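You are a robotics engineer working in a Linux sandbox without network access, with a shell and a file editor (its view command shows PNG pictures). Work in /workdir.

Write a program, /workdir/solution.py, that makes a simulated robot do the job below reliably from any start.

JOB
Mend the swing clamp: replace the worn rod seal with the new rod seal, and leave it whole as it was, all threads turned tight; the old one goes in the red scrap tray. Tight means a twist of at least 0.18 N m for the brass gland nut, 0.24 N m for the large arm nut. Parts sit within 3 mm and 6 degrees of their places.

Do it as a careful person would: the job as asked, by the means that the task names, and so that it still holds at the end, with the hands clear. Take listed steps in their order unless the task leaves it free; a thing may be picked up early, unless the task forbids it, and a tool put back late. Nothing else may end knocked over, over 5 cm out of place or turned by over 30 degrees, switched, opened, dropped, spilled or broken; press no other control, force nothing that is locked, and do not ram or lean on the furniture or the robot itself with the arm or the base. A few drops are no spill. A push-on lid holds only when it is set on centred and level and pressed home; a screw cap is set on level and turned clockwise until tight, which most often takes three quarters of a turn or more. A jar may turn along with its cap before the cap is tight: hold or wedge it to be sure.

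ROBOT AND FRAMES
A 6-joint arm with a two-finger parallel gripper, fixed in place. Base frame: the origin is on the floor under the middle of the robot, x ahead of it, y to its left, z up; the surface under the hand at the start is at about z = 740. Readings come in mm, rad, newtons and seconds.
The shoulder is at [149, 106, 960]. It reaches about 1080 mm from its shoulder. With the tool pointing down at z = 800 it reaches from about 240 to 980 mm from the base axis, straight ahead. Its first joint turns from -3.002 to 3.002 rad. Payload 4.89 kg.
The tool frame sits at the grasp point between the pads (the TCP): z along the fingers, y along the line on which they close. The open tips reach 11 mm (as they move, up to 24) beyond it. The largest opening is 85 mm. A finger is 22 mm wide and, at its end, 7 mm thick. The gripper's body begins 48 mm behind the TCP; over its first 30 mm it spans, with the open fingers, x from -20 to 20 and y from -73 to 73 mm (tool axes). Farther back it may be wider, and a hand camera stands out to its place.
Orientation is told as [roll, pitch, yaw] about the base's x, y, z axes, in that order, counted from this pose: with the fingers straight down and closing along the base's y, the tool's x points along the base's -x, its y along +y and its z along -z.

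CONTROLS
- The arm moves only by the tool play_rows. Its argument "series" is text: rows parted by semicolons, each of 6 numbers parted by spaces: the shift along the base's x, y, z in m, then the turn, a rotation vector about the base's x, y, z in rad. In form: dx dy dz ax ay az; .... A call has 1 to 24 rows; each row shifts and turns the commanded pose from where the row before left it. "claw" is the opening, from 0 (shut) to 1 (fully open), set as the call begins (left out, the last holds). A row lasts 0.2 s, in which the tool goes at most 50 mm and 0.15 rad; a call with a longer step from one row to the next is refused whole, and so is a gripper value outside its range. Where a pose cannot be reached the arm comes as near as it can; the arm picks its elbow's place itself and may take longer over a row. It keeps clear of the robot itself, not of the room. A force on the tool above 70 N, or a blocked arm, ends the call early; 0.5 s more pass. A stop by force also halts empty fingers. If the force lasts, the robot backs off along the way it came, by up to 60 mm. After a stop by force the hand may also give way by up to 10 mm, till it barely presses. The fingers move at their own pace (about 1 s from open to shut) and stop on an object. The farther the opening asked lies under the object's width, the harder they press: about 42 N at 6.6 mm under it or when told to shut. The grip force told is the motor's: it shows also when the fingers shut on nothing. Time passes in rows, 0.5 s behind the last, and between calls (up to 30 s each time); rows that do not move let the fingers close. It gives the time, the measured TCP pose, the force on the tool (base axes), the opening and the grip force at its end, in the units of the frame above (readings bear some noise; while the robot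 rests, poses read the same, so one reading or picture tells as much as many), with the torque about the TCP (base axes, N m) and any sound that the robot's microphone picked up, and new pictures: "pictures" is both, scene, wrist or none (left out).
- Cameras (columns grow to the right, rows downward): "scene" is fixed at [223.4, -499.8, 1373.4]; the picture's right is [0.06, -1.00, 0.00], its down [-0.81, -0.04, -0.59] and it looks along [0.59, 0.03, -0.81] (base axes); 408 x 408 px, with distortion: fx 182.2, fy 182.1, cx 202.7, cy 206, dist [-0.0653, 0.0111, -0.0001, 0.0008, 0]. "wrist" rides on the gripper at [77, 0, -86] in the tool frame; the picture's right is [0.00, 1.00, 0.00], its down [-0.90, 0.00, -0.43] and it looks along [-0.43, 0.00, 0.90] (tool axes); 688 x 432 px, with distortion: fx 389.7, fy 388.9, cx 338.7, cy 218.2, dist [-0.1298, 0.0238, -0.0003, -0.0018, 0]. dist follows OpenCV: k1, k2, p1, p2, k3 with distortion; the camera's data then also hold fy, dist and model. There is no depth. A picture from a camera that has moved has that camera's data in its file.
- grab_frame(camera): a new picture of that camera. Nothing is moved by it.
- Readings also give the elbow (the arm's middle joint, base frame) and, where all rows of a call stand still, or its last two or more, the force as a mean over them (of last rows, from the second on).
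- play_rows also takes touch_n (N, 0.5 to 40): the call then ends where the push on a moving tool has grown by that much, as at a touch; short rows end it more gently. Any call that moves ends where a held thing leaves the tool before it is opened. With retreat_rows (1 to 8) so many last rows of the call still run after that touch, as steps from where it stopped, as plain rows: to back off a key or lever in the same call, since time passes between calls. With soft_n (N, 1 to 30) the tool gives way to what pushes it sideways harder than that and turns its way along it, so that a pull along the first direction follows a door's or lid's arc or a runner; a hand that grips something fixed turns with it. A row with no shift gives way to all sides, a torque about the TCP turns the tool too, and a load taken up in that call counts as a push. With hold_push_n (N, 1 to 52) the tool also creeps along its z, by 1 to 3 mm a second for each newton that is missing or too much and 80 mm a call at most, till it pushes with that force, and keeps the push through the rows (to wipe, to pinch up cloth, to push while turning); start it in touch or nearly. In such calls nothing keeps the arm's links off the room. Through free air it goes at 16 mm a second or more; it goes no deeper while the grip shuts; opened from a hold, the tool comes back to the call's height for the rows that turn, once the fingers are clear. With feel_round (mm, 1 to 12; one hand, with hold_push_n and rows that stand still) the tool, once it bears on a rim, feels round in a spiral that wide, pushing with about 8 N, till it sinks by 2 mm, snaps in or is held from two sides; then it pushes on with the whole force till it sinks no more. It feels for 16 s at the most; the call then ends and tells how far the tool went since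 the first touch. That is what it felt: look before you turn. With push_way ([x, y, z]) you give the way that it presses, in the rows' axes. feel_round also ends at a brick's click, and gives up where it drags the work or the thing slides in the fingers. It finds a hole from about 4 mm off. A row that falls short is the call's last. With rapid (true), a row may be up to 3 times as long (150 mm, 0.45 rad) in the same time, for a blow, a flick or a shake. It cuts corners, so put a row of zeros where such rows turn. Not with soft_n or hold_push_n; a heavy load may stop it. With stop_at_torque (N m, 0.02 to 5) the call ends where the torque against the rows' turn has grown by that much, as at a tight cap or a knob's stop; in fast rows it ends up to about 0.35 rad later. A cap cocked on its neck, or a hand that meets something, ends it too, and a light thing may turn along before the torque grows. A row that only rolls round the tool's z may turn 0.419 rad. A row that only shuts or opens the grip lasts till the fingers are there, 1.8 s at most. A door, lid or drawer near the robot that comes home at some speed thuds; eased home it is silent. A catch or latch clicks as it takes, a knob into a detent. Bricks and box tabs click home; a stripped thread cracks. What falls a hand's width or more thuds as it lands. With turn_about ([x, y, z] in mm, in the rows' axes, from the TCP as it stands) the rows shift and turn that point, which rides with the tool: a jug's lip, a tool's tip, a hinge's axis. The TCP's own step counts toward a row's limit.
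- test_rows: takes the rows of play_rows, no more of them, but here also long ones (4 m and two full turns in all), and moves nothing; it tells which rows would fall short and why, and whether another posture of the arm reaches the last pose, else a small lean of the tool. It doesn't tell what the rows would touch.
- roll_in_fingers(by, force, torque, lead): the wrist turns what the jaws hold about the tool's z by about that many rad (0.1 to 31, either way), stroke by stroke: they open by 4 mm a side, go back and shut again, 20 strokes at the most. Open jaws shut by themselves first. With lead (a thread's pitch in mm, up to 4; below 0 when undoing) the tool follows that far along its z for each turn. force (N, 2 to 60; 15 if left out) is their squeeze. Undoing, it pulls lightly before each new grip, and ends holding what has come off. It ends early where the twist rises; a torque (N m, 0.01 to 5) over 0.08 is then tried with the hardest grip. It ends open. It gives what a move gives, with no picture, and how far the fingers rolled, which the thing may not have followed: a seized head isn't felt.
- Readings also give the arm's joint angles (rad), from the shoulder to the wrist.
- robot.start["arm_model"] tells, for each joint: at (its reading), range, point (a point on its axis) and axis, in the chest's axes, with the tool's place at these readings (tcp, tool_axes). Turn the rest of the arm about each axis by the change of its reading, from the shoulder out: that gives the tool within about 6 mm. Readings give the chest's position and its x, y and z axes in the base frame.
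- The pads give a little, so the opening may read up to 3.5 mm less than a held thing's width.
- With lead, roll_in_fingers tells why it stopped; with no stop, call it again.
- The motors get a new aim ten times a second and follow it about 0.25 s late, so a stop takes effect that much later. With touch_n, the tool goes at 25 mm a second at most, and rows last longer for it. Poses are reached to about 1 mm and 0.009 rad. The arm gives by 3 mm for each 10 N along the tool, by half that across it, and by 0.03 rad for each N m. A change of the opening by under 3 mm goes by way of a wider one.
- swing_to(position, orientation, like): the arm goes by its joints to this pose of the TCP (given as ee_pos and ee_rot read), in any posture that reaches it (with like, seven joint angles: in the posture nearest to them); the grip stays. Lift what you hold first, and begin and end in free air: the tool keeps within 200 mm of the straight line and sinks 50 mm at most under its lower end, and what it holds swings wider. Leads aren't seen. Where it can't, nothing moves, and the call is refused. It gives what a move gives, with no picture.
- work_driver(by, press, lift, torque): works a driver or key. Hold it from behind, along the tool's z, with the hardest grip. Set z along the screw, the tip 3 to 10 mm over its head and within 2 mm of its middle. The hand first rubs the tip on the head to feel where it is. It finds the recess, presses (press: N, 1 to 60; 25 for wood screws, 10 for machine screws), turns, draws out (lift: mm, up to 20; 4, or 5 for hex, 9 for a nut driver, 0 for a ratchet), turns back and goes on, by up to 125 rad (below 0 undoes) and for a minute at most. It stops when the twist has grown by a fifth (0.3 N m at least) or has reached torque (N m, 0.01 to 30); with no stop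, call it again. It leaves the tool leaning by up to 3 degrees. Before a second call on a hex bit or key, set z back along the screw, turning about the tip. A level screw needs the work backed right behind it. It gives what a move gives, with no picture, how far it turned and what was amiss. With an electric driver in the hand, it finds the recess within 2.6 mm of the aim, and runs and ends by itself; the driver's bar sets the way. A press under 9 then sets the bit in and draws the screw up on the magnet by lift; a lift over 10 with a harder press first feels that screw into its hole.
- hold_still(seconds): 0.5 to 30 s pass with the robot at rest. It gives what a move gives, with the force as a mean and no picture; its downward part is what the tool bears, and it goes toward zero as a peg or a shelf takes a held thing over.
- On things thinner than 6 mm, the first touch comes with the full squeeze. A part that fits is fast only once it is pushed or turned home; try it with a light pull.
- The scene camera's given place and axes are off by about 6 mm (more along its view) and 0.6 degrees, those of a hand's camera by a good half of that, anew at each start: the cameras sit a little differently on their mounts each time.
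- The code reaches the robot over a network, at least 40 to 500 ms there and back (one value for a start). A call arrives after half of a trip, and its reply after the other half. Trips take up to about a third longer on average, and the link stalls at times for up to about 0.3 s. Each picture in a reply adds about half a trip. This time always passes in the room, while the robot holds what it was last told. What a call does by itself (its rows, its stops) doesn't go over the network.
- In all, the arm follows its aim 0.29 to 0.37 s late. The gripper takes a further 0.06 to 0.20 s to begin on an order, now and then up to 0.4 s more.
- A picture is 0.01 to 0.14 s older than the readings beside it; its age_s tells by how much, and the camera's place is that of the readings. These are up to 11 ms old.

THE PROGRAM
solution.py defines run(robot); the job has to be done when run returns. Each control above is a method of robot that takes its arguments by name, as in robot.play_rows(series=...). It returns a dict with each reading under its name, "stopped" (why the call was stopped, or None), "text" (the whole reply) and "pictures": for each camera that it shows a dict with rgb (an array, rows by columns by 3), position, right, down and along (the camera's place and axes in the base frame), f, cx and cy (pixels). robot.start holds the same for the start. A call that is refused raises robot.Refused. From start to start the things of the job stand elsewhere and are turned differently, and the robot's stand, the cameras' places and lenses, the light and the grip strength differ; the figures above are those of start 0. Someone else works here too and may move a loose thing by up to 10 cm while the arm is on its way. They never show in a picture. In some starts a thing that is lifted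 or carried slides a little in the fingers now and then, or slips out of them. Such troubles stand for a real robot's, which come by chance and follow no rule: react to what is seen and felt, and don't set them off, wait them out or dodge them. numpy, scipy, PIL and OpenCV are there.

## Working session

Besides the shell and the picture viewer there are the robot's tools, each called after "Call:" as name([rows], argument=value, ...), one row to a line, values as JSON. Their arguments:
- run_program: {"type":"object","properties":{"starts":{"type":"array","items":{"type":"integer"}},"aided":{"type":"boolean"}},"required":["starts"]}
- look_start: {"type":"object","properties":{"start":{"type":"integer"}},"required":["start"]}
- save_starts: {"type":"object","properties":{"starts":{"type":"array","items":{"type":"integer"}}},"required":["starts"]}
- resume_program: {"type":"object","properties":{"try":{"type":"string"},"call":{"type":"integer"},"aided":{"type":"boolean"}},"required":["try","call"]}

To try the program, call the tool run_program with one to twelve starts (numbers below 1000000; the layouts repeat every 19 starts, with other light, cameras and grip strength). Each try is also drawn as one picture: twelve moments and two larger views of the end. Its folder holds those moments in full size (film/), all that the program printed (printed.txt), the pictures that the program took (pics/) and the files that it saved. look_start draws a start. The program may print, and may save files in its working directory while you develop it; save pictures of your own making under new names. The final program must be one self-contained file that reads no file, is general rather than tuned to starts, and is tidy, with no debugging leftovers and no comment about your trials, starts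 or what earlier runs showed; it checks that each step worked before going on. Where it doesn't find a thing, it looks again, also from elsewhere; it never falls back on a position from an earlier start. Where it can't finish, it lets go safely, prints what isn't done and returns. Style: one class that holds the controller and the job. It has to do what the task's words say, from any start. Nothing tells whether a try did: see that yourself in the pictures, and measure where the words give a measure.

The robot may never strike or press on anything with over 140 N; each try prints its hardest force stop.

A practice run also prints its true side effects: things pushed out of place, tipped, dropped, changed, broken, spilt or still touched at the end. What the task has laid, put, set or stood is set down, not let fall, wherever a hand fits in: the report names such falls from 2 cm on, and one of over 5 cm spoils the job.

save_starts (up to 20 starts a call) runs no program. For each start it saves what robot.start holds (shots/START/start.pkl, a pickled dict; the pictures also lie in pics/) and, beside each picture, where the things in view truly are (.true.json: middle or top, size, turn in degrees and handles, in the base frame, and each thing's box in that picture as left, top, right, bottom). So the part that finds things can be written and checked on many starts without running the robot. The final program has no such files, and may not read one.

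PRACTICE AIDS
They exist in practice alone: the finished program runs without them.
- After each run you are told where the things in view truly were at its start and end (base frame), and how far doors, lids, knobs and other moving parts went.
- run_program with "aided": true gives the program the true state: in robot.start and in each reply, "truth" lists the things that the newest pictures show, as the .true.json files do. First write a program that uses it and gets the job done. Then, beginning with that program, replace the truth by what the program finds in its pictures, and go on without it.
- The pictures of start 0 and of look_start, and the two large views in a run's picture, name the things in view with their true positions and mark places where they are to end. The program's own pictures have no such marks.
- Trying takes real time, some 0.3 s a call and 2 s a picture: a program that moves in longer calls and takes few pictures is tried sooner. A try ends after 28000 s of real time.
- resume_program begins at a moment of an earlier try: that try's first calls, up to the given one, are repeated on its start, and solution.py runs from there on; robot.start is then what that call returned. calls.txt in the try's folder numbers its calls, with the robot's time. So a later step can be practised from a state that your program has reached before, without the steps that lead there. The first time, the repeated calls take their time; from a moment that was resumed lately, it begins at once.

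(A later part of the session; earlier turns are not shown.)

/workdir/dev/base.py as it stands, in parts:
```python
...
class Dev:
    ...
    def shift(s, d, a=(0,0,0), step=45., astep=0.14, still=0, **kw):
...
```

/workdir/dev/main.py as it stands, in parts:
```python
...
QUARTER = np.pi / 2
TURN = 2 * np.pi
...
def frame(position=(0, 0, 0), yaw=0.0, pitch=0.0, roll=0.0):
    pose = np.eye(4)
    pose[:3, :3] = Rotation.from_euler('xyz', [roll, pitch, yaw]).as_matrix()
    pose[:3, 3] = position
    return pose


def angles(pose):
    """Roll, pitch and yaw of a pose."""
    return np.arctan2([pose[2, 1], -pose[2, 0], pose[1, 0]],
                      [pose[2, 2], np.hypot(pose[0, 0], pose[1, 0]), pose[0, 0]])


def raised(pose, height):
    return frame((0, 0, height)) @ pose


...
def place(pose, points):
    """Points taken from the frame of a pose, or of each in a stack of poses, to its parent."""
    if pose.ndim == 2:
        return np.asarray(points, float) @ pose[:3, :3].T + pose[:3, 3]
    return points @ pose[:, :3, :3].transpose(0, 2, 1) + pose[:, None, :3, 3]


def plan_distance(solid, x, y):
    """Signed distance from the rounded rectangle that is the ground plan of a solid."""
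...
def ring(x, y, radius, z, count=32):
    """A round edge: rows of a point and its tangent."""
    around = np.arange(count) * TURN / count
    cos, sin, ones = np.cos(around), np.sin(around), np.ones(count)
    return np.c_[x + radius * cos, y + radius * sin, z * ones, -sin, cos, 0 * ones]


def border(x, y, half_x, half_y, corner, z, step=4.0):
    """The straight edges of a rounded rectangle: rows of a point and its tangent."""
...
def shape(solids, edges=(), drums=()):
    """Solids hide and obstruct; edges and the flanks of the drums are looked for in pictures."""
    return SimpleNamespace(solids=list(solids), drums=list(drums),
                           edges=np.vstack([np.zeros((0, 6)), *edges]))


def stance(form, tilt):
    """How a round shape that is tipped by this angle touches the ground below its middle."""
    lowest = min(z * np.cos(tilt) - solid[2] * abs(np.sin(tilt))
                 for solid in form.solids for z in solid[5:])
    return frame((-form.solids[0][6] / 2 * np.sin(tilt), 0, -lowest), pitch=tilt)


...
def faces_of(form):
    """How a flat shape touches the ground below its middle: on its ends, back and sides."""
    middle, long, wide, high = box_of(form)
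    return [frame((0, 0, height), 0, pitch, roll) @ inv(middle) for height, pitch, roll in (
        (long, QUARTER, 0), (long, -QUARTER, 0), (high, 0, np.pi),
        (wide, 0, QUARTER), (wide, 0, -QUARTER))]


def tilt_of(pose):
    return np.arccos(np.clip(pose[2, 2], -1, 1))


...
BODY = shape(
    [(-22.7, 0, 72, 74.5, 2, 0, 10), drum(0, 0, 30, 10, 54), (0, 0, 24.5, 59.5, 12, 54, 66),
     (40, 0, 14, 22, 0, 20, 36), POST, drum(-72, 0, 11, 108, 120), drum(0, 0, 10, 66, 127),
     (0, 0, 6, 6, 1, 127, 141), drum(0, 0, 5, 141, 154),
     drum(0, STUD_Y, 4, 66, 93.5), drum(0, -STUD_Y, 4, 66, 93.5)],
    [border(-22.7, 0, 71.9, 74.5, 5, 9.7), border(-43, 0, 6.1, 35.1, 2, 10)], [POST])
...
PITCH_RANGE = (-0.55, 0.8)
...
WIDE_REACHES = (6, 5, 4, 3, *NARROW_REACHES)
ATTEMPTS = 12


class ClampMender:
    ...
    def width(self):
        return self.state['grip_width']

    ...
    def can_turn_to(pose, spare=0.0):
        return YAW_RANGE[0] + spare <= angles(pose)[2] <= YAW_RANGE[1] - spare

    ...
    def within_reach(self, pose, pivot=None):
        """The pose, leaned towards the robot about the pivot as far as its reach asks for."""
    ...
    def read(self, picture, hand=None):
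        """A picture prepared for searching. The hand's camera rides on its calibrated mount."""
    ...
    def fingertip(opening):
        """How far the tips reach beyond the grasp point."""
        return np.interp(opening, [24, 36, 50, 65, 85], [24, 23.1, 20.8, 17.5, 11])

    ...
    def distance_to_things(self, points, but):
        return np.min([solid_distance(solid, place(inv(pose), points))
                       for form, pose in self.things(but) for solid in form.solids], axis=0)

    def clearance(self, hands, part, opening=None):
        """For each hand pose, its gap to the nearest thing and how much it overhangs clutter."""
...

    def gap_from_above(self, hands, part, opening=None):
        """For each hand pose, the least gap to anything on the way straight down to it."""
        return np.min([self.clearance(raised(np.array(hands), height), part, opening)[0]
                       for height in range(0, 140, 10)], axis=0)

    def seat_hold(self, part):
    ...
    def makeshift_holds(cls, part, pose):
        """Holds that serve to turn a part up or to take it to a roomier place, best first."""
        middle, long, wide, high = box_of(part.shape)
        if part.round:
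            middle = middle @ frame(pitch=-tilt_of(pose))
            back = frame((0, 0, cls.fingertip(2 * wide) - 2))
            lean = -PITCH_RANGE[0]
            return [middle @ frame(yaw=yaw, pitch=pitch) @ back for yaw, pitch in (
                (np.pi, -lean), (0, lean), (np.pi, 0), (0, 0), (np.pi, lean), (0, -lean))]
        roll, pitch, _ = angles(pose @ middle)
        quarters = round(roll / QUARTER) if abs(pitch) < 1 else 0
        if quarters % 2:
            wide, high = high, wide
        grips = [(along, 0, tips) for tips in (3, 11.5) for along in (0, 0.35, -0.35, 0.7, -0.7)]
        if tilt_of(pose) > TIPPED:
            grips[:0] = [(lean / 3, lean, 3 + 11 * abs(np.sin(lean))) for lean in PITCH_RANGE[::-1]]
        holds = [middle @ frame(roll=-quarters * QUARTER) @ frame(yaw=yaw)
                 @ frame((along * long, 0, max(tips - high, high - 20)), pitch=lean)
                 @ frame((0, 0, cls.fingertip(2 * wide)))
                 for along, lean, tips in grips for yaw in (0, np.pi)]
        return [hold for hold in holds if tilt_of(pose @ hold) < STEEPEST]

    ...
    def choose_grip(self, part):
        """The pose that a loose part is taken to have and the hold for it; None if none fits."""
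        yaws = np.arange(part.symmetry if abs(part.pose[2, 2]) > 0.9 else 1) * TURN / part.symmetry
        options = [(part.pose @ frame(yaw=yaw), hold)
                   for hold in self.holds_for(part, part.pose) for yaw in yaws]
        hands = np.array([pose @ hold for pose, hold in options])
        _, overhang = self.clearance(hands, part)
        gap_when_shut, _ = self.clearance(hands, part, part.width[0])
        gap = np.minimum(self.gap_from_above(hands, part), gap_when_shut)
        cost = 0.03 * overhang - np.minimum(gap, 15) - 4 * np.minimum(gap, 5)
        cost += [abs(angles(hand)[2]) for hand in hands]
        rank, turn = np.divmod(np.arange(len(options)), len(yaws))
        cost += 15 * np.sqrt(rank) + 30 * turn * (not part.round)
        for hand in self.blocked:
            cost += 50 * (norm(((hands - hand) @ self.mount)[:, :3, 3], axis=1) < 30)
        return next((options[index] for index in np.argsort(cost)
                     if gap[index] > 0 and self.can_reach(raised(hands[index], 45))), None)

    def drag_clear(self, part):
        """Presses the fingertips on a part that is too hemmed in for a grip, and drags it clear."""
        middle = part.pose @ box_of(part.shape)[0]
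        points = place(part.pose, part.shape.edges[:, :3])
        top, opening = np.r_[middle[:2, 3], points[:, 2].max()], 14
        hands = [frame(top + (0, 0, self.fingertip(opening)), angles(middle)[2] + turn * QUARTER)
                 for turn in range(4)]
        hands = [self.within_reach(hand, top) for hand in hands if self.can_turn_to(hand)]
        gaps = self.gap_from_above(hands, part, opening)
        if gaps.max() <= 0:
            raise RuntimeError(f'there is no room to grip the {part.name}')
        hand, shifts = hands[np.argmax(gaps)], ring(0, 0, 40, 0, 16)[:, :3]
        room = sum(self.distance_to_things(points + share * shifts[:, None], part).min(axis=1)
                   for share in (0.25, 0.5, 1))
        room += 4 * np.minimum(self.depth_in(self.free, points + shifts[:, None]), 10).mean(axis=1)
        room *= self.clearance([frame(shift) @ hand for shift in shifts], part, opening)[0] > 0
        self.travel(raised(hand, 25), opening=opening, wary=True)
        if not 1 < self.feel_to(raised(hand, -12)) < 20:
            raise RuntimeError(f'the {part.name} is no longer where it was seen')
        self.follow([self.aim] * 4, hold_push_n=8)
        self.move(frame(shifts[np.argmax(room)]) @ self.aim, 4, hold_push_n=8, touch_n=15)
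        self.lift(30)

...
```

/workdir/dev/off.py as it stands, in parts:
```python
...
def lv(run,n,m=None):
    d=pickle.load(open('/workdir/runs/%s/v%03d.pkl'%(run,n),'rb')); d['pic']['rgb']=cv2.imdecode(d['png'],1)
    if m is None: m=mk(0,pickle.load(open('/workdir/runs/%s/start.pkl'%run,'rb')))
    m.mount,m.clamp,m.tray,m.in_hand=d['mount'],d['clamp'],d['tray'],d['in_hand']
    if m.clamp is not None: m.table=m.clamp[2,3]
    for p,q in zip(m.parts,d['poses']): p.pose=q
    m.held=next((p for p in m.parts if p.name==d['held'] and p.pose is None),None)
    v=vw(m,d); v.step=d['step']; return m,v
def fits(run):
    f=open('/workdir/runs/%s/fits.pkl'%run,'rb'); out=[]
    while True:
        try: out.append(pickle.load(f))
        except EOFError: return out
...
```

Call:
run_program(starts=[201,202,203,204,205,206,207,208,209,210,211,212])

```text
start 201: the program ran to its end; ended at 1443 s after 728 calls; force stops 0; side effects: none; picture: runs/049_start201/film.png
truly, at the start (base frame, mm): new rod seal middle [777.0, -310.0, 749.0], turned 63.0 degrees; gland plate middle [740.0, -170.0, 815.0], turned -90.0 degrees; clamp arm middle [705.0, -170.0, 871.0], turned -90.0 degrees; brass gland nut middle [740.0, -124.0, 833.0], turned -90.0 degrees; brass gland nut middle [740.0, -216.0, 833.0], turned -90.0 degrees; large arm nut middle [740.0, -170.0, 893.0], turned -90.0 degrees; scrap top [760.0, 70.0, 744.0], turned -90.0 degrees
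truly, at the end (base frame, mm): gland plate middle [740.0, -170.0, 815.0], turned -90.0 degrees; clamp arm middle [705.0, -169.0, 871.0], turned -91.0 degrees; brass gland nut middle [740.0, -124.0, 833.0], turned -163.0 degrees; brass gland nut middle [740.0, -216.0, 833.0], turned -31.0 degrees; large arm nut middle [740.0, -170.0, 893.0], turned -108.0 degrees; worn rod seal middle [761.0, 70.0, 753.0], turned 99.0 degrees; scrap top [760.0, 70.0, 744.0], turned -90.0 degrees; red scrap tray middle [760.0, 70.0, 755.0], turned -90.0 degrees
The brass gland nut is tightened to 0.25 N m.
The brass gland nut is tightened to 0.30 N m.
The large arm nut is tightened to 0.35 N m.
The clamp is mended.

start 202: the program ran to its end; ended at 918 s after 306 calls; force stops 0; side effects: none; picture: runs/049_start202/film.png
truly, at the start (base frame, mm): new rod seal middle [656.0, -169.0, 749.0], turned 105.0 degrees; gland plate middle [840.0, -220.0, 815.0], turned -90.0 degrees; clamp arm middle [805.0, -220.0, 871.0], turned -90.0 degrees; brass gland nut middle [840.0, -174.0, 833.0], turned -90.0 degrees; brass gland nut middle [840.0, -266.0, 833.0], turned -90.0 degrees; large arm nut middle [840.0, -220.0, 893.0], turned -90.0 degrees; scrap top [860.0, 20.0, 744.0], turned -90.0 degrees
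truly, at the end (base frame, mm): new rod seal middle [656.0, -169.0, 749.0], turned 105.0 degrees; gland plate middle [840.0, -220.0, 815.0], turned -90.0 degrees; clamp arm middle [788.0, -206.0, 758.0], turned 11.0 degrees; brass gland nut middle [840.0, -174.0, 833.0], turned -90.0 degrees; brass gland nut middle [840.0, -266.0, 833.0], turned -90.0 degrees; large arm nut middle [756.0, -76.0, 750.0], turned 158.0 degrees; scrap top [860.0, 20.0, 744.0], turned -90.0 degrees; red scrap tray middle [860.0, 20.0, 755.0], turned -90.0 degrees; leaflet middle [1054.0, -345.0, 873.0], turned -88.0 degrees
Setback: the clamp arm slipped out of the fingers.
Setback: there is no room to grip the clamp arm.
Setback: there is no room to grip the clamp arm.
Setback: there is no room to grip the clamp arm.
Setback: there is no room to grip the clamp arm.
Setback: there is no room to grip the clamp arm.
Setback: there is no room to grip the clamp arm.
Setback: there is no room to grip the clamp arm.
Setback: there is no room to grip the clamp arm.
Setback: there is no room to grip the clamp arm.
Setback: there is no room to grip the clamp arm.
Setback: there is no room to grip the clamp arm.
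Stopped, as 12 attempts failed. Not done: take off the clamp arm; take off the brass gland nut; take off the brass gland nut; take off the gland plate; put the worn rod seal in the scrap tray; fit the new rod seal; fit the gland plate; fit the brass gland nut; fit the brass gland nut; fit the clamp arm; fit the large arm nut; see that the worn rod seal is still in the tray.

start 203: the program ran to its end; ended at 1478 s after 732 calls; force stops 0; side effects: none; picture: runs/049_start203/film.png
truly, at the start (base frame, mm): new rod seal middle [711.0, -356.0, 749.0], turned -20.0 degrees; gland plate middle [840.0, -220.0, 815.0], turned -90.0 degrees; clamp arm middle [805.0, -220.0, 871.0], turned -90.0 degrees; brass gland nut middle [840.0, -174.0, 833.0], turned -90.0 degrees; brass gland nut middle [840.0, -266.0, 833.0], turned -90.0 degrees; large arm nut middle [840.0, -220.0, 893.0], turned -90.0 degrees; scrap top [860.0, 20.0, 744.0], turned -90.0 degrees
truly, at the end (base frame, mm): gland plate middle [840.0, -220.0, 815.0], turned -90.0 degrees; clamp arm middle [805.0, -219.0, 871.0], turned -92.0 degrees; brass gland nut middle [840.0, -174.0, 833.0], turned 155.0 degrees; brass gland nut middle [840.0, -266.0, 833.0], turned -110.0 degrees; large arm nut middle [840.0, -220.0, 893.0], turned -110.0 degrees; worn rod seal middle [861.0, 21.0, 753.0], turned 96.0 degrees; scrap top [860.0, 20.0, 744.0], turned -90.0 degrees; red scrap tray middle [860.0, 20.0, 755.0], turned -90.0 degrees; leaflet middle [1029.0, -135.0, 873.0], turned -88.0 degrees
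The brass gland nut is tightened to 0.26 N m.
Setback: the brass gland nut is no longer where it was seen.
The brass gland nut is tightened to 0.31 N m.
The large arm nut is tightened to 0.40 N m.
The clamp is mended.

start 204: the program ran to its end; ended at 1561 s after 722 calls; force stops 0; side effects: none; picture: runs/049_start204/film.png
truly, at the start (base frame, mm): new rod seal middle [685.0, -524.0, 749.0], turned -151.0 degrees; gland plate middle [740.0, -370.0, 815.0], turned -90.0 degrees; clamp arm middle [705.0, -370.0, 871.0], turned -90.0 degrees; brass gland nut middle [740.0, -324.0, 833.0], turned -90.0 degrees; brass gland nut middle [740.0, -416.0, 833.0], turned -90.0 degrees; large arm nut middle [740.0, -370.0, 893.0], turned -90.0 degrees; scrap top [760.0, -130.0, 744.0], turned -90.0 degrees
truly, at the end (base frame, mm): gland plate middle [740.0, -371.0, 815.0], turned -90.0 degrees; clamp arm middle [705.0, -369.0, 871.0], turned -92.0 degrees; brass gland nut middle [740.0, -324.0, 833.0], turned -144.0 degrees; brass gland nut middle [740.0, -416.0, 833.0], turned -97.0 degrees; large arm nut middle [740.0, -370.0, 893.0], turned -109.0 degrees; worn rod seal middle [761.0, -128.0, 753.0], turned -99.0 degrees; scrap top [760.0, -130.0, 744.0], turned -90.0 degrees; red scrap tray middle [760.0, -130.0, 755.0], turned -90.0 degrees
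Setback: the new rod seal is no longer where it was seen.
The brass gland nut is tightened to 0.29 N m.
The brass gland nut is tightened to 0.27 N m.
The large arm nut is tightened to 0.43 N m.
The clamp is mended.

start 205: the program ran to its end; ended at 1549 s after 745 calls; force stops 0; side effects: none; picture: runs/049_start205/film.png
truly, at the start (base frame, mm): new rod seal middle [671.0, -188.0, 749.0], turned 20.0 degrees; gland plate middle [740.0, -320.0, 815.0], turned -90.0 degrees; clamp arm middle [705.0, -320.0, 871.0], turned -90.0 degrees; brass gland nut middle [740.0, -274.0, 833.0], turned -90.0 degrees; brass gland nut middle [740.0, -366.0, 833.0], turned -90.0 degrees; large arm nut middle [740.0, -320.0, 893.0], turned -90.0 degrees; scrap top [760.0, -80.0, 744.0], turned -90.0 degrees
truly, at the end (base frame, mm): gland plate middle [740.0, -320.0, 815.0], turned -90.0 degrees; clamp arm middle [705.0, -319.0, 871.0], turned -92.0 degrees; brass gland nut middle [740.0, -274.0, 833.0], turned -110.0 degrees; brass gland nut middle [740.0, -366.0, 833.0], turned -142.0 degrees; large arm nut middle [740.0, -320.0, 893.0], turned -110.0 degrees; worn rod seal middle [763.0, -76.0, 753.0], turned -90.0 degrees; scrap top [760.0, -80.0, 744.0], turned -90.0 degrees; red scrap tray middle [760.0, -80.0, 755.0], turned -90.0 degrees; leaflet middle [981.0, -277.0, 873.0], turned -89.0 degrees
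Setback: the new rod seal is no longer where it was seen.
The brass gland nut is tightened to 0.29 N m.
The brass gland nut is tightened to 0.31 N m.
The large arm nut is tightened to 0.41 N m.
The clamp is mended.

start 206: the program ran to its end; ended at 1527 s after 759 calls; force stops 0; side effects: none; picture: runs/049_start206/film.png
truly, at the start (base frame, mm): new rod seal middle [604.0, -382.0, 749.0], turned -58.0 degrees; gland plate middle [790.0, -170.0, 815.0], turned -90.0 degrees; clamp arm middle [755.0, -170.0, 871.0], turned -90.0 degrees; brass gland nut middle [790.0, -124.0, 833.0], turned -90.0 degrees; brass gland nut middle [790.0, -216.0, 833.0], turned -90.0 degrees; large arm nut middle [790.0, -170.0, 893.0], turned -90.0 degrees; scrap top [810.0, 70.0, 744.0], turned -90.0 degrees
truly, at the end (base frame, mm): gland plate middle [790.0, -170.0, 815.0], turned -90.0 degrees; clamp arm middle [755.0, -169.0, 871.0], turned -92.0 degrees; brass gland nut middle [790.0, -124.0, 833.0], turned 175.0 degrees; brass gland nut middle [790.0, -216.0, 833.0], turned 129.0 degrees; large arm nut middle [790.0, -170.0, 893.0], turned -110.0 degrees; worn rod seal middle [811.0, 71.0, 753.0], turned 90.0 degrees; scrap top [810.0, 70.0, 744.0], turned -90.0 degrees; red scrap tray middle [810.0, 70.0, 755.0], turned -90.0 degrees
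Setback: the brass gland nut slipped out of the fingers.
The brass gland nut is tightened to 0.26 N m.
The brass gland nut is tightened to 0.30 N m.
The large arm nut is tightened to 0.43 N m.
The clamp is mended.

start 207: the program ran to its end; ended at 1479 s after 725 calls; force stops 0; side effects: none; picture: runs/049_start207/film.png
truly, at the start (base frame, mm): new rod seal middle [644.0, -137.0, 749.0], turned -81.0 degrees; gland plate middle [740.0, -270.0, 815.0], turned -90.0 degrees; clamp arm middle [705.0, -270.0, 871.0], turned -90.0 degrees; brass gland nut middle [740.0, -224.0, 833.0], turned -90.0 degrees; brass gland nut middle [740.0, -316.0, 833.0], turned -90.0 degrees; large arm nut middle [740.0, -270.0, 893.0], turned -90.0 degrees; scrap top [760.0, -30.0, 744.0], turned -90.0 degrees
truly, at the end (base frame, mm): gland plate middle [740.0, -270.0, 815.0], turned -90.0 degrees; clamp arm middle [705.0, -269.0, 871.0], turned -92.0 degrees; brass gland nut middle [740.0, -224.0, 833.0], turned -93.0 degrees; brass gland nut middle [740.0, -316.0, 833.0], turned -29.0 degrees; large arm nut middle [740.0, -270.0, 893.0], turned -111.0 degrees; worn rod seal middle [761.0, -30.0, 753.0], turned -90.0 degrees; scrap top [760.0, -30.0, 744.0], turned -90.0 degrees; red scrap tray middle [760.0, -30.0, 755.0], turned -90.0 degrees; leaflet middle [941.0, -211.0, 873.0], turned -89.0 degrees
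Setback: the fingers did not close on the new rod seal.
The brass gland nut is tightened to 0.28 N m.
The brass gland nut is tightened to 0.28 N m.
The large arm nut is tightened to 0.45 N m.
The clamp is mended.

start 208: the program ran to its end; ended at 1414 s after 736 calls; force stops 0; side effects: none; picture: runs/049_start208/film.png
truly, at the start (base frame, mm): new rod seal middle [797.0, -48.0, 749.0], turned 10.0 degrees; gland plate middle [840.0, -170.0, 815.0], turned -90.0 degrees; clamp arm middle [805.0, -170.0, 871.0], turned -90.0 degrees; brass gland nut middle [840.0, -124.0, 833.0], turned -90.0 degrees; brass gland nut middle [840.0, -216.0, 833.0], turned -90.0 degrees; large arm nut middle [840.0, -170.0, 893.0], turned -90.0 degrees; scrap top [860.0, 70.0, 744.0], turned -90.0 degrees
truly, at the end (base frame, mm): gland plate middle [840.0, -170.0, 815.0], turned -90.0 degrees; clamp arm middle [805.0, -169.0, 871.0], turned -91.0 degrees; brass gland nut middle [840.0, -124.0, 833.0], turned -154.0 degrees; brass gland nut middle [840.0, -216.0, 833.0], turned -108.0 degrees; large arm nut middle [840.0, -170.0, 893.0], turned -108.0 degrees; worn rod seal middle [862.0, 70.0, 753.0], turned 90.0 degrees; scrap top [860.0, 70.0, 744.0], turned -90.0 degrees; red scrap tray middle [860.0, 70.0, 755.0], turned -90.0 degrees
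The brass gland nut is tightened to 0.26 N m.
Setback: the brass gland nut is no longer where it was seen.
The brass gland nut is tightened to 0.27 N m.
The large arm nut is tightened to 0.36 N m.
The clamp is mended.

start 209: the program ran to its end; ended at 1426 s after 708 calls; force stops 0; side effects: none; picture: runs/049_start209/film.png
truly, at the start (base frame, mm): new rod seal middle [806.0, -372.0, 749.0], turned 136.0 degrees; gland plate middle [790.0, -220.0, 815.0], turned -90.0 degrees; clamp arm middle [755.0, -220.0, 871.0], turned -90.0 degrees; brass gland nut middle [790.0, -174.0, 833.0], turned -90.0 degrees; brass gland nut middle [790.0, -266.0, 833.0], turned -90.0 degrees; large arm nut middle [790.0, -220.0, 893.0], turned -90.0 degrees; scrap top [810.0, 20.0, 744.0], turned -90.0 degrees
truly, at the end (base frame, mm): gland plate middle [790.0, -220.0, 815.0], turned -90.0 degrees; clamp arm middle [755.0, -219.0, 871.0], turned -91.0 degrees; brass gland nut middle [790.0, -174.0, 833.0], turned -153.0 degrees; brass gland nut middle [790.0, -266.0, 833.0], turned -95.0 degrees; large arm nut middle [790.0, -220.0, 893.0], turned -109.0 degrees; worn rod seal middle [812.0, 21.0, 753.0], turned 104.0 degrees; scrap top [810.0, 20.0, 744.0], turned -90.0 degrees; red scrap tray middle [810.0, 20.0, 755.0], turned -90.0 degrees
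The brass gland nut is tightened to 0.27 N m.
The brass gland nut is tightened to 0.27 N m.
The large arm nut is tightened to 0.41 N m.
The clamp is mended.

start 210: the program ran to its end; ended at 1553 s after 822 calls; force stops 0; side effects: none; picture: runs/049_start210/film.png
truly, at the start (base frame, mm): new rod seal middle [609.0, -425.0, 749.0], turned 53.0 degrees; gland plate middle [790.0, -320.0, 815.0], turned -90.0 degrees; clamp arm middle [755.0, -320.0, 871.0], turned -90.0 degrees; brass gland nut middle [790.0, -274.0, 833.0], turned -90.0 degrees; brass gland nut middle [790.0, -366.0, 833.0], turned -90.0 degrees; large arm nut middle [790.0, -320.0, 893.0], turned -90.0 degrees; scrap top [810.0, -80.0, 744.0], turned -90.0 degrees; red scrap tray middle [810.0, -80.0, 755.0], turned -90.0 degrees
truly, at the end (base frame, mm): gland plate middle [790.0, -320.0, 815.0], turned -90.0 degrees; clamp arm middle [755.0, -320.0, 871.0], turned -91.0 degrees; brass gland nut middle [790.0, -274.0, 833.0], turned 117.0 degrees; brass gland nut middle [790.0, -366.0, 833.0], turned -115.0 degrees; large arm nut middle [790.0, -320.0, 893.0], turned -108.0 degrees; worn rod seal middle [811.0, -81.0, 753.0], turned -90.0 degrees; scrap top [810.0, -80.0, 744.0], turned -90.0 degrees; red scrap tray middle [810.0, -80.0, 755.0], turned -90.0 degrees; leaflet middle [1028.0, -238.0, 873.0], turned -99.0 degrees
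Setback: the gland plate slipped out of the fingers.
Setback: the brass gland nut slipped out of the fingers.
The brass gland nut is tightened to 0.31 N m.
The brass gland nut is tightened to 0.28 N m.
The large arm nut is tightened to 0.36 N m.
The clamp is mended.

start 211: the program ran to its end; ended at 1467 s after 760 calls; force stops 0; side effects: none; picture: runs/049_start211/film.png
truly, at the start (base frame, mm): new rod seal middle [716.0, -309.0, 749.0], turned 76.0 degrees; gland plate middle [890.0, -270.0, 815.0], turned -90.0 degrees; clamp arm middle [855.0, -270.0, 871.0], turned -90.0 degrees; brass gland nut middle [890.0, -224.0, 833.0], turned -90.0 degrees; brass gland nut middle [890.0, -316.0, 833.0], turned -90.0 degrees; large arm nut middle [890.0, -270.0, 893.0], turned -90.0 degrees; scrap top [910.0, -30.0, 744.0], turned -90.0 degrees
truly, at the end (base frame, mm): gland plate middle [890.0, -270.0, 815.0], turned -90.0 degrees; clamp arm middle [855.0, -269.0, 871.0], turned -92.0 degrees; brass gland nut middle [890.0, -224.0, 833.0], turned -50.0 degrees; brass gland nut middle [890.0, -316.0, 833.0], turned -112.0 degrees; large arm nut middle [890.0, -270.0, 893.0], turned -107.0 degrees; worn rod seal middle [910.0, -26.0, 753.0], turned -90.0 degrees; scrap top [910.0, -30.0, 744.0], turned -90.0 degrees; red scrap tray middle [910.0, -30.0, 755.0], turned -90.0 degrees
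Setback: the brass gland nut slipped out of the fingers.
The brass gland nut is tightened to 0.29 N m.
The brass gland nut is tightened to 0.26 N m.
The large arm nut is tightened to 0.36 N m.
The clamp is mended.

start 212: the program ran to its end; ended at 1442 s after 705 calls; force stops 0; side effects: none; picture: runs/049_start212/film.png
truly, at the start (base frame, mm): new rod seal middle [765.0, -367.0, 749.0], turned 164.0 degrees; gland plate middle [840.0, -170.0, 815.0], turned -90.0 degrees; clamp arm middle [805.0, -170.0, 871.0], turned -90.0 degrees; large arm nut middle [840.0, -170.0, 893.0], turned -90.0 degrees; scrap top [860.0, 70.0, 744.0], turned -90.0 degrees; yellow-ringed chuck middle [735.0, -555.0, 803.0], turned 0.0 degrees; blue-ringed chuck middle [735.0, -635.0, 803.0], turned 0.0 degrees
truly, at the end (base frame, mm): gland plate middle [840.0, -170.0, 815.0], turned -90.0 degrees; clamp arm middle [805.0, -169.0, 871.0], turned -91.0 degrees; brass gland nut middle [840.0, -124.0, 833.0], turned -140.0 degrees; brass gland nut middle [840.0, -216.0, 833.0], turned -131.0 degrees; large arm nut middle [840.0, -170.0, 893.0], turned -107.0 degrees; worn rod seal middle [859.0, 70.0, 753.0], turned 101.0 degrees; scrap top [860.0, 70.0, 744.0], turned -90.0 degrees; red scrap tray middle [860.0, 70.0, 755.0], turned -90.0 degrees; leaflet middle [1068.0, -146.0, 873.0], turned -86.0 degrees
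The brass gland nut is tightened to 0.31 N m.
The brass gland nut is tightened to 0.28 N m.
The large arm nut is tightened to 0.36 N m.
The clamp is mended.
```

```bash
cd /workdir; ls runs/049_start202/pics | wc -l; ls runs/049_start202/pics | head -40 | tr '\n' ' '; cat dev/cs.py; awk '$2>160 && $2<260' runs/049_start202/calls.txt | grep play_rows | head -40 | tr '\n' ';'
```

```text
118
000_scene.json 000_scene.png 000_wrist.json 000_wrist.png 004_wrist.json 004_wrist.png 009_wrist.json 009_wrist.png 014_wrist.json 014_wrist.png 018_wrist.json 018_wrist.png 022_wrist.json 022_wrist.png 026_wrist.json 026_wrist.png 032_wrist.json 032_wrist.png 037_wrist.json 037_wrist.png 041_wrist.json 041_wrist.png 046_wrist.json 046_wrist.png 051_wrist.json 051_wrist.png 086_wrist.json 086_wrist.png 101_wrist.json 101_wrist.png 119_wrist.json 119_wrist.png 124_wrist.json 124_wrist.png 127_wrist.json 127_wrist.png 131_wrist.json 131_wrist.png 141_wrist.json 141_wrist.png import sys,glob,cv2,numpy as np,re
# cs.py run first_call last_call [cols] [scale]: contact sheet of the program's own pictures
run,a,b=sys.argv[1],int(sys.argv[2]),int(sys.argv[3]); cols=int(sys.argv[4]) if len(sys.argv)>4 else 4; k=float(sys.argv[5]) if len(sys.argv)>5 else .55
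T={int(l.split()[0]):l.split()[1] for l in open(f'/workdir/runs/{run}/calls.txt')}
ims=[]
for f in sorted(glob.glob(f'/workdir/runs/{run}/pics/*_wrist.png')):
    n=int(f.split('/')[-1].split('_')[0])
    if a<=n<=b:
        im=cv2.resize((255*(cv2.imread(f)/255.)**.8).astype(np.uint8),None,fx=k,fy=k,interpolation=cv2.INTER_AREA)
        cv2.putText(im,f'{n} t={T.get(n)}',(3,12),0,.45,(0,255,255),1,cv2.LINE_AA); ims.append(im)
ims=ims[:24]
while len(ims)%cols: ims.append(ims[0]*0)
cv2.imwrite('/workdir/pics/m.png',np.vstack([np.hstack(ims[i:i+cols]) for i in range(0,len(ims),cols)]))
59 160.5 s play_rows;63 166.6 s play_rows;64 168.2 s play_rows;65 169.4 s play_rows;68 173.6 s play_rows;69 177.5 s play_rows;70 179.1 s play_rows;71 181.3 s play_rows;74 184.5 s play_rows;75 187.3 s play_rows;76 188.9 s play_rows;77 190.1 s play_rows;78 193.7 s play_rows;79 195.5 s play_rows;80 197.1 s play_rows;81 200.1 s play_rows;87 205.0 s play_rows;88 206.6 s play_rows;91 210.2 s play_rows;92 211.8 s play_rows;93 213.1 s play_rows;95 229.0 s play_rows;96 230.6 s play_rows;97 231.8 s play_rows;99 235.7 s play_rows;100 236.9 s play_rows;102 242.5 s play_rows;103 243.7 s play_rows;
```

View /workdir/runs/049_start202/film.png

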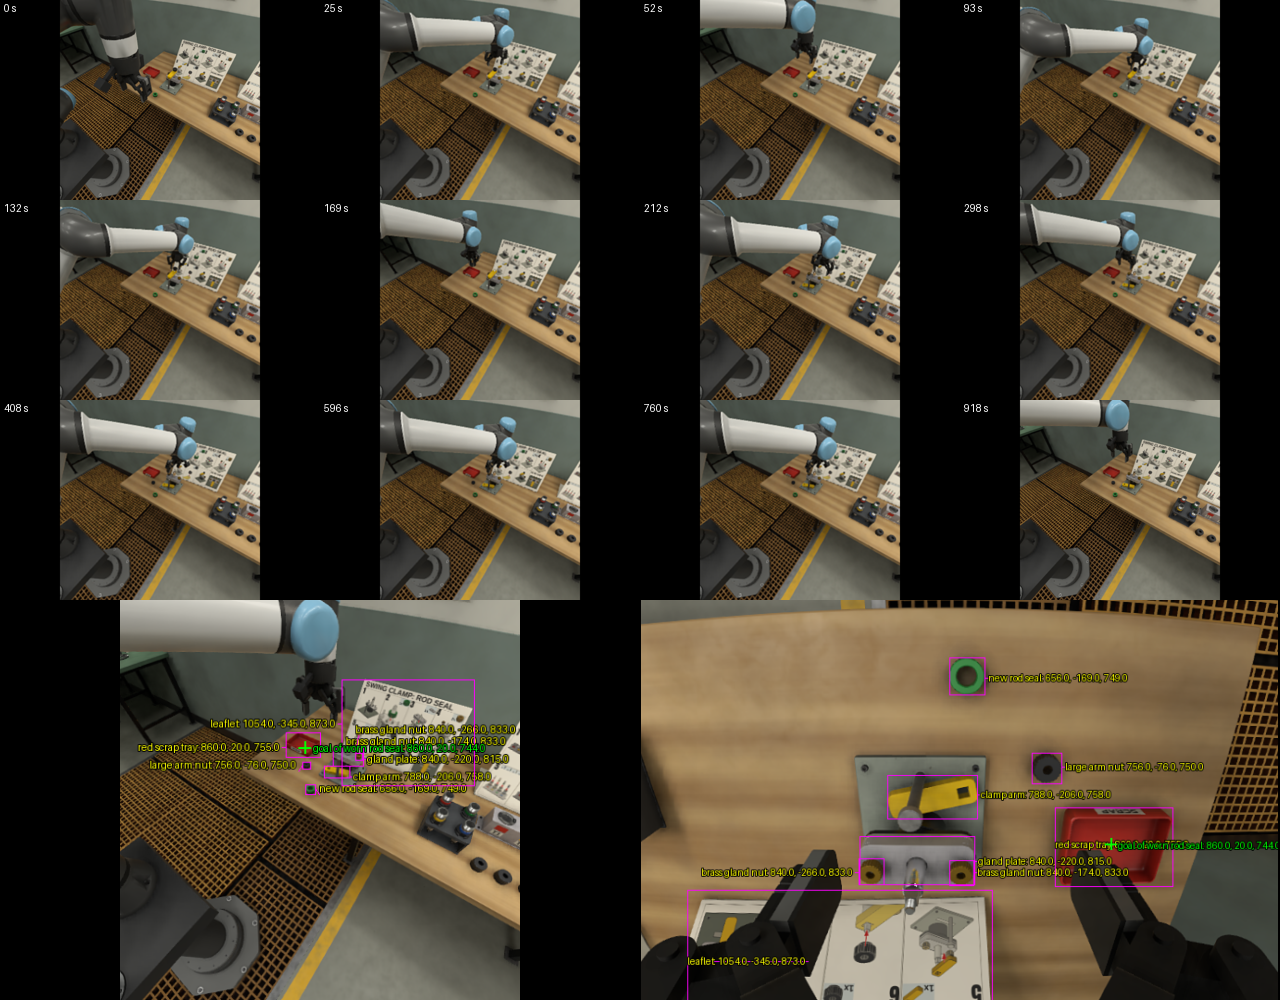

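```bash
cd /workdir/dev; cat cover.py; nproc; cat ../runs/049_start202/pics/124_wrist.json | head -c 900; echo; sed -n 76,135p ../runs/049_start202/calls.txt | grep -v test_rows | tr '\n' ';'
```

```text
from off import *
from multiprocessing import Pool
def job(a):
    name,yaw,state=a
    m,v=lv('044_start137',21); m.free[:]=1
    m.can_reach=m.can_turn_to
    for p in m.parts: p.pose=None
    for p in {'bare':[m.worn_seal],'plate':[m.plate,*m.gland_nuts],'arm':[m.plate,*m.gland_nuts,m.arm]}[state]: p.pose=m.clamp@p.seat
    part={'plate':m.plate,'arm':m.arm,'brass':m.gland_nuts[0],'large':m.arm_nut,'seal':m.new_seal}[name]
    xs=np.arange(-170,171,10); ys=np.arange(-180,330,10); im=np.zeros((len(xs),len(ys),3),np.uint8)
    x,_,hx,hy,c,_,top=part.shape.solids[0]
    out=np.vstack([border(x,0,hx*k,hy*k,c*k,5,3)[:,:3] for k in (1,.6,.2)]) if not part.round else np.vstack([ring(0,0,hx*k,5)[:,:3] for k in (1,.5)])
    for i,px in enumerate(xs):
        for j,py in enumerate(ys):
            part.pose=m.clamp@frame((px,py,0),yaw)@frame((-x,0,0))@part.rest
            d=m.distance_to_things(place(part.pose,out),part).min()
            t=place(inv(m.tray),(part.pose@box_of(part.shape)[0])[:3,3])
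            if d<0.3 or (abs(t[0])<49 and abs(t[1])<64): im[i,j]=60; continue
            if d>45: im[i,j]=(0,110,0); continue
            try: m.choose_grip(part); im[i,j]=(0,170,0)
            except RuntimeError: im[i,j]=(0,0,255)
    return label(cv2.resize(im[::-1,::-1],None,fx=6,fy=6,interpolation=0),'%s %.0f %s'%(name,np.degrees(yaw),state))
if __name__=='__main__':
    jobs=[('plate',y,'bare') for y in (0,.3,.8,1.2,QUARTER)]+[('arm',y,'plate') for y in (0,.8,QUARTER-.3,QUARTER)]+[('brass',0,'plate'),('large',0,'arm'),('seal',0,'bare')]
    with Pool(8) as p: sheet(p.map(job,jobs),4)
2
{"position": [655.3, -207.3, 1011.0], "right": [0.0013, 1.0, 0.0008], "down": [0.8, -0.0015, 0.6001], "along": [0.6001, -0.0002, -0.8], "f": 389.7, "cx": 338.7, "cy": 218.2, "fy": 388.9, "dist": [-0.1298, 0.0238, -0.0003, -0.0018, 0], "model": "radial", "age_s": 0.028}
76 188.9 s play_rows;77 190.1 s play_rows;78 193.7 s play_rows;79 195.5 s play_rows;80 197.1 s play_rows;81 200.1 s play_rows;87 205.0 s play_rows;88 206.6 s play_rows;91 210.2 s play_rows;92 211.8 s play_rows;93 213.1 s play_rows;95 229.0 s play_rows;96 230.6 s play_rows;97 231.8 s play_rows;99 235.7 s play_rows;100 236.9 s play_rows;102 242.5 s play_rows;103 243.7 s play_rows;110 279.4 s play_rows;111 281.0 s play_rows;112 282.3 s play_rows;114 299.6 s play_rows;115 301.2 s play_rows;116 302.4 s play_rows;118 306.3 s play_rows;119 307.9 s play_rows;120 309.1 s play_rows;122 314.7 s play_rows;123 315.9 s play_rows;130 350.1 s play_rows;131 351.3 s play_rows;133 366.8 s play_rows;134 367.9 s play_rows;
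```

```bash
cd /workdir/dev; cat > cover2.py <<'E'
from off import *
from multiprocessing import Pool
import warnings; warnings.filterwarnings('ignore')
def setup(state):
    m,v=lv('044_start137',21); m.free[:]=1
    m.can_reach=m.can_turn_to; m.within_reach=lambda p,*a:p
    for p in m.parts: p.pose=None
    for p in {'bare':[m.worn_seal],'lid':[m.plate],'plate':[m.plate,*m.gland_nuts],'arm':[m.plate,*m.gland_nuts,m.arm]}[state]: p.pose=m.clamp@p.seat
    return m
class Done(Exception): pass
def job(a):
    name,state,N=a; m=setup(state); rng=np.random.default_rng(1)
    part={'plate':m.plate,'arm':m.arm,'brass':m.gland_nuts[0],'large':m.arm_nut,'seal':m.new_seal}[name]; part.fallen=True
    x,_,hx,hy,c,_,top=part.shape.solids[0]
    out=np.vstack([border(x,0,hx*k,hy*k,c*k,z,3)[:,:3] for k in (1,.6,.2) for z in (2,top-2)]) if not part.round else np.vstack([ring(0,0,hx*k,z)[:,:3] for k in (1,.5) for z in (6,top-1)])
    res=[]; t0=time.time()
    def stop(*a,**k): raise Done
    m.travel=stop
    while len(res)<N:
        px,py,yaw=rng.uniform(-150,110),rng.uniform(-130,130),rng.uniform(0,TURN)
        on=plan_distance(BODY.solids[0],px,py)<0
        if part.round: rest=([frame()]+[stance(part.shape,t) for t in part.tilts])[rng.integers(1+len(part.tilts))]
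        else: rest=([frame((-x,0,0))@part.rest]*3+[faces_of(part.shape)[2]]*2+faces_of(part.shape)[3:4])[rng.integers(6)]
        part.pose=m.clamp@frame((px,py,10.5*on),yaw)@rest
        if m.distance_to_things(place(part.pose,out),part).min()<0.3: continue
        r='grip'
        if m.choose_grip(part) is None:
            try: m.drag_clear(part)
            except Done: r='drag'
            except RuntimeError: r='none'
        res.append((r,on,px,py,yaw,tilt_of(part.pose)))
    for on in (True,False):
        rs=[r[0] for r in res if r[1]==on]; print(name,state,'on base' if on else 'beside',{k:rs.count(k) for k in ('grip','drag','none')},'%.0fs'%(time.time()-t0),flush=True)
    print('   ',[(round(r[2]),round(r[3]),round(np.degrees(r[4]))%180,round(np.degrees(r[5]))) for r in res if r[0]=='none'][:12],flush=True)
if __name__=='__main__':
    jobs=[('arm','plate',300),('plate','bare',200),('brass','plate',200),('large','arm',200),('seal','bare',200)]
    if len(sys.argv)>1: jobs=[j for j in jobs if j[0] in sys.argv[1:]]
    with Pool(2) as p: p.map(job,jobs,1)
E
OMP_NUM_THREADS=1 timeout 550 python3 cover2.py
```

```text
plate bare on base {'grip': 34, 'drag': 11, 'none': 11} 5s
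plate bare beside {'grip': 143, 'drag': 1, 'none': 0} 5s
    [(-69, 20, 170, 0), (-73, -42, 158, 180), (-60, 45, 75, 180), (-17, -70, 85, 0), (-7, -64, 69, 0), (-59, -56, 4, 180), (40, -72, 121, 0), (-55, -55, 39, 0), (-56, -55, 126, 180), (-32, 64, 173, 180), (-50, 51, 141, 0)]
arm plate on base {'grip': 47, 'drag': 3, 'none': 25} 7s
arm plate beside {'grip': 221, 'drag': 3, 'none': 1} 7s
    [(-17, 66, 53, 180), (63, 48, 103, 90), (-51, 59, 55, 6), (-46, -53, 125, 90), (-70, -27, 159, 180), (-38, 48, 56, 6), (-50, -68, 13, 6), (-79, -41, 178, 6), (-5, -47, 174, 6), (-41, 42, 23, 180), (-60, 20, 55, 6), (-43, 64, 12, 6)]
brass plate on base {'grip': 31, 'drag': 1, 'none': 23} 7s
brass plate beside {'grip': 137, 'drag': 5, 'none': 3} 7s
    [(-69, -20, 118, 180), (-44, 13, 10, 180), (-10, -44, 104, 180), (4, -62, 122, 90), (-17, 66, 53, 90), (-52, -21, 59, 0), (-55, -13, 132, 90), (-69, 20, 170, 58), (-70, -27, 159, 90), (-53, -6, 46, 58), (-38, 48, 56, 58), (-42, -10, 138, 0)]
large arm on base {'grip': 33, 'drag': 1, 'none': 16} 8s
large arm beside {'grip': 142, 'drag': 5, 'none': 3} 8s
    [(4, -62, 122, 90), (-17, 66, 53, 90), (-52, -21, 59, 0), (-55, -13, 132, 90), (-70, -27, 159, 90), (-38, 48, 56, 50), (-116, -29, 122, 50), (11, -65, 144, 90), (-105, -4, 135, 50), (-36, 34, 137, 50), (-48, 9, 57, 0), (29, -44, 38, 50)]
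seal bare on base {'grip': 35, 'drag': 1, 'none': 17} 6s
seal bare beside {'grip': 146, 'drag': 1, 'none': 0} 6s
    [(-69, -20, 118, 90), (-44, 13, 10, 90), (-10, -44, 104, 90), (4, -62, 122, 90), (-17, 66, 53, 90), (-61, 11, 71, 90), (-52, -21, 59, 0), (-55, -13, 132, 90), (-46, -53, 125, 90), (-70, -27, 159, 90), (11, -65, 144, 90), (-36, 34, 137, 0)]
```

```bash
cd /workdir/dev; python3 - <<'E'
s=open('main.py').read()
def rep(old,new):
    global s
    assert s.count(old)==1,(s.count(old),old); s=s.replace(old,new)
rep('''    def gap_from_above(self, hands, part, opening=None):
        """For each hand pose, the least gap to anything on the way straight down to it."""
        return np.min([self.clearance(raised(np.array(hands), height), part, opening)[0]
                       for height in range(0, 140, 10)], axis=0)
''','''    def ways_in(self, hands, part, opening=None):
        """For each hand pose, the shift to where its approach begins, and the least gap.

        The hand comes straight down or, where that is barred, along its fingers at the last.
        """
        def least_gap(ways):
            shifts = [share * ways for share in np.linspace(0, 1, 7)]
            shifts += [ways + (0, 0, height) for height in range(10, 120, 10)]
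            return np.min([self.clearance(hands + np.pad(shift[..., None], ((0, 0), (0, 1), (3, 0))),
                                          part, opening)[0] for shift in shifts], axis=0)

        ways = np.array([np.tile((0, 0, 25), (len(hands), 1)), 70 * hands[:, :3, 2]])
        gaps = np.array([least_gap(way) for way in ways])
        best = (gaps[0] <= 0).astype(int), np.arange(len(hands))
        return ways[best], gaps[best]
''')
rep('''                (np.pi, -lean), (0, lean), (np.pi, 0), (0, 0), (np.pi, lean), (0, -lean))]''',
'''                (np.pi, -lean), (0, lean), (np.pi, 0), (0, 0), (np.pi, lean), (0, -lean),
                (0, PITCH_RANGE[1]), (np.pi, PITCH_RANGE[1]))]''')
rep('''            grips[:0] = [(lean / 3, lean, 3 + 11 * abs(np.sin(lean))) for lean in PITCH_RANGE[::-1]]
''','''            grips[:0] = [(lean / 3, lean, 3) for lean in PITCH_RANGE[::-1]]
        grips += [(np.sign(lean) * along, lean, 3) for along in (0.6, 0.85) for lean in PITCH_RANGE]
        grips = [(along, lean, tips + 11 * abs(np.sin(lean))) for along, lean, tips in grips]
''')
rep('''        """The pose that a loose part is taken to have and the hold for it; None if none fits."""''',
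'''        """The pose that a loose part is taken to have, a hold and the way in; None if none fits."""''')
rep('''        gap_when_shut, _ = self.clearance(hands, part, part.width[0])
        gap = np.minimum(self.gap_from_above(hands, part), gap_when_shut)
''','''        ways, gap = self.ways_in(hands, part)
        gap = np.minimum(gap, self.clearance(hands, part, part.width[0])[0])
''')
rep('''        cost += [abs(angles(hand)[2]) for hand in hands]
''','''        cost += [abs(angles(hand)[2]) for hand in hands] + 20 * ways[:, :2].any(axis=1)
''')
rep('''        return next((options[index] for index in np.argsort(cost)
''','''        return next(((*options[index], ways[index]) for index in np.argsort(cost)
''')
rep('''        hands = [frame(top + (0, 0, self.fingertip(opening)), angles(middle)[2] + turn * QUARTER)
                 for turn in range(4)]
        hands = [self.within_reach(hand, top) for hand in hands if self.can_turn_to(hand)]
        gaps = self.gap_from_above(hands, part, opening)
''','''        hands = np.array([frame(top, angles(middle)[2] + turn * TURN / 24, lean)
                          @ frame((-11 * (lean > 0), 0, self.fingertip(opening)))
                          for lean in LEANS for turn in range(24)])
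        hands = np.array([hand for hand in hands if self.can_turn_to(hand)])
        ways, gaps = self.ways_in(hands, part, opening)
''')
rep("ATTEMPTS = 12","ATTEMPTS = 12\nLEANS=(0,0.4,0.8,1.1)")
open('proto.py','w').write(s)
E
sed 's/^from off import \*/import proto,sys; sys.modules["main"]=proto\nfrom off import */' cover2.py > cover3.py; OMP_NUM_THREADS=1 timeout 550 python3 cover3.py
```

```text
plate bare on base {'grip': 56, 'drag': 0, 'none': 0} 13s
plate bare beside {'grip': 144, 'drag': 0, 'none': 0} 13s
    []
arm plate on base {'grip': 70, 'drag': 3, 'none': 2} 18s
arm plate beside {'grip': 225, 'drag': 0, 'none': 0} 18s
    [(-5, -47, 174, 6), (-33, -42, 169, 180)]
brass plate on base {'grip': 39, 'drag': 6, 'none': 10} 19s
brass plate beside {'grip': 138, 'drag': 7, 'none': 0} 19s
    [(-44, 13, 10, 180), (-55, -13, 132, 90), (-53, -6, 46, 58), (-38, 48, 56, 58), (-42, -10, 138, 0), (-56, 14, 153, 90), (-44, -4, 170, 0), (-37, 25, 0, 0), (29, -44, 38, 58), (29, -42, 154, 58)]
large arm on base {'grip': 39, 'drag': 5, 'none': 6} 21s
large arm beside {'grip': 143, 'drag': 7, 'none': 0} 21s
    [(-17, 66, 53, 90), (-55, -13, 132, 90), (-38, 48, 56, 50), (-36, 34, 137, 50), (29, -44, 38, 50), (29, -42, 154, 50)]
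seal bare on base {'grip': 42, 'drag': 5, 'none': 6} 16s
seal bare beside {'grip': 146, 'drag': 1, 'none': 0} 16s
    [(-10, -44, 104, 90), (-17, 66, 53, 90), (-61, 11, 71, 90), (-55, -13, 132, 90), (-36, 34, 137, 0), (-26, -30, 41, 90)]
```

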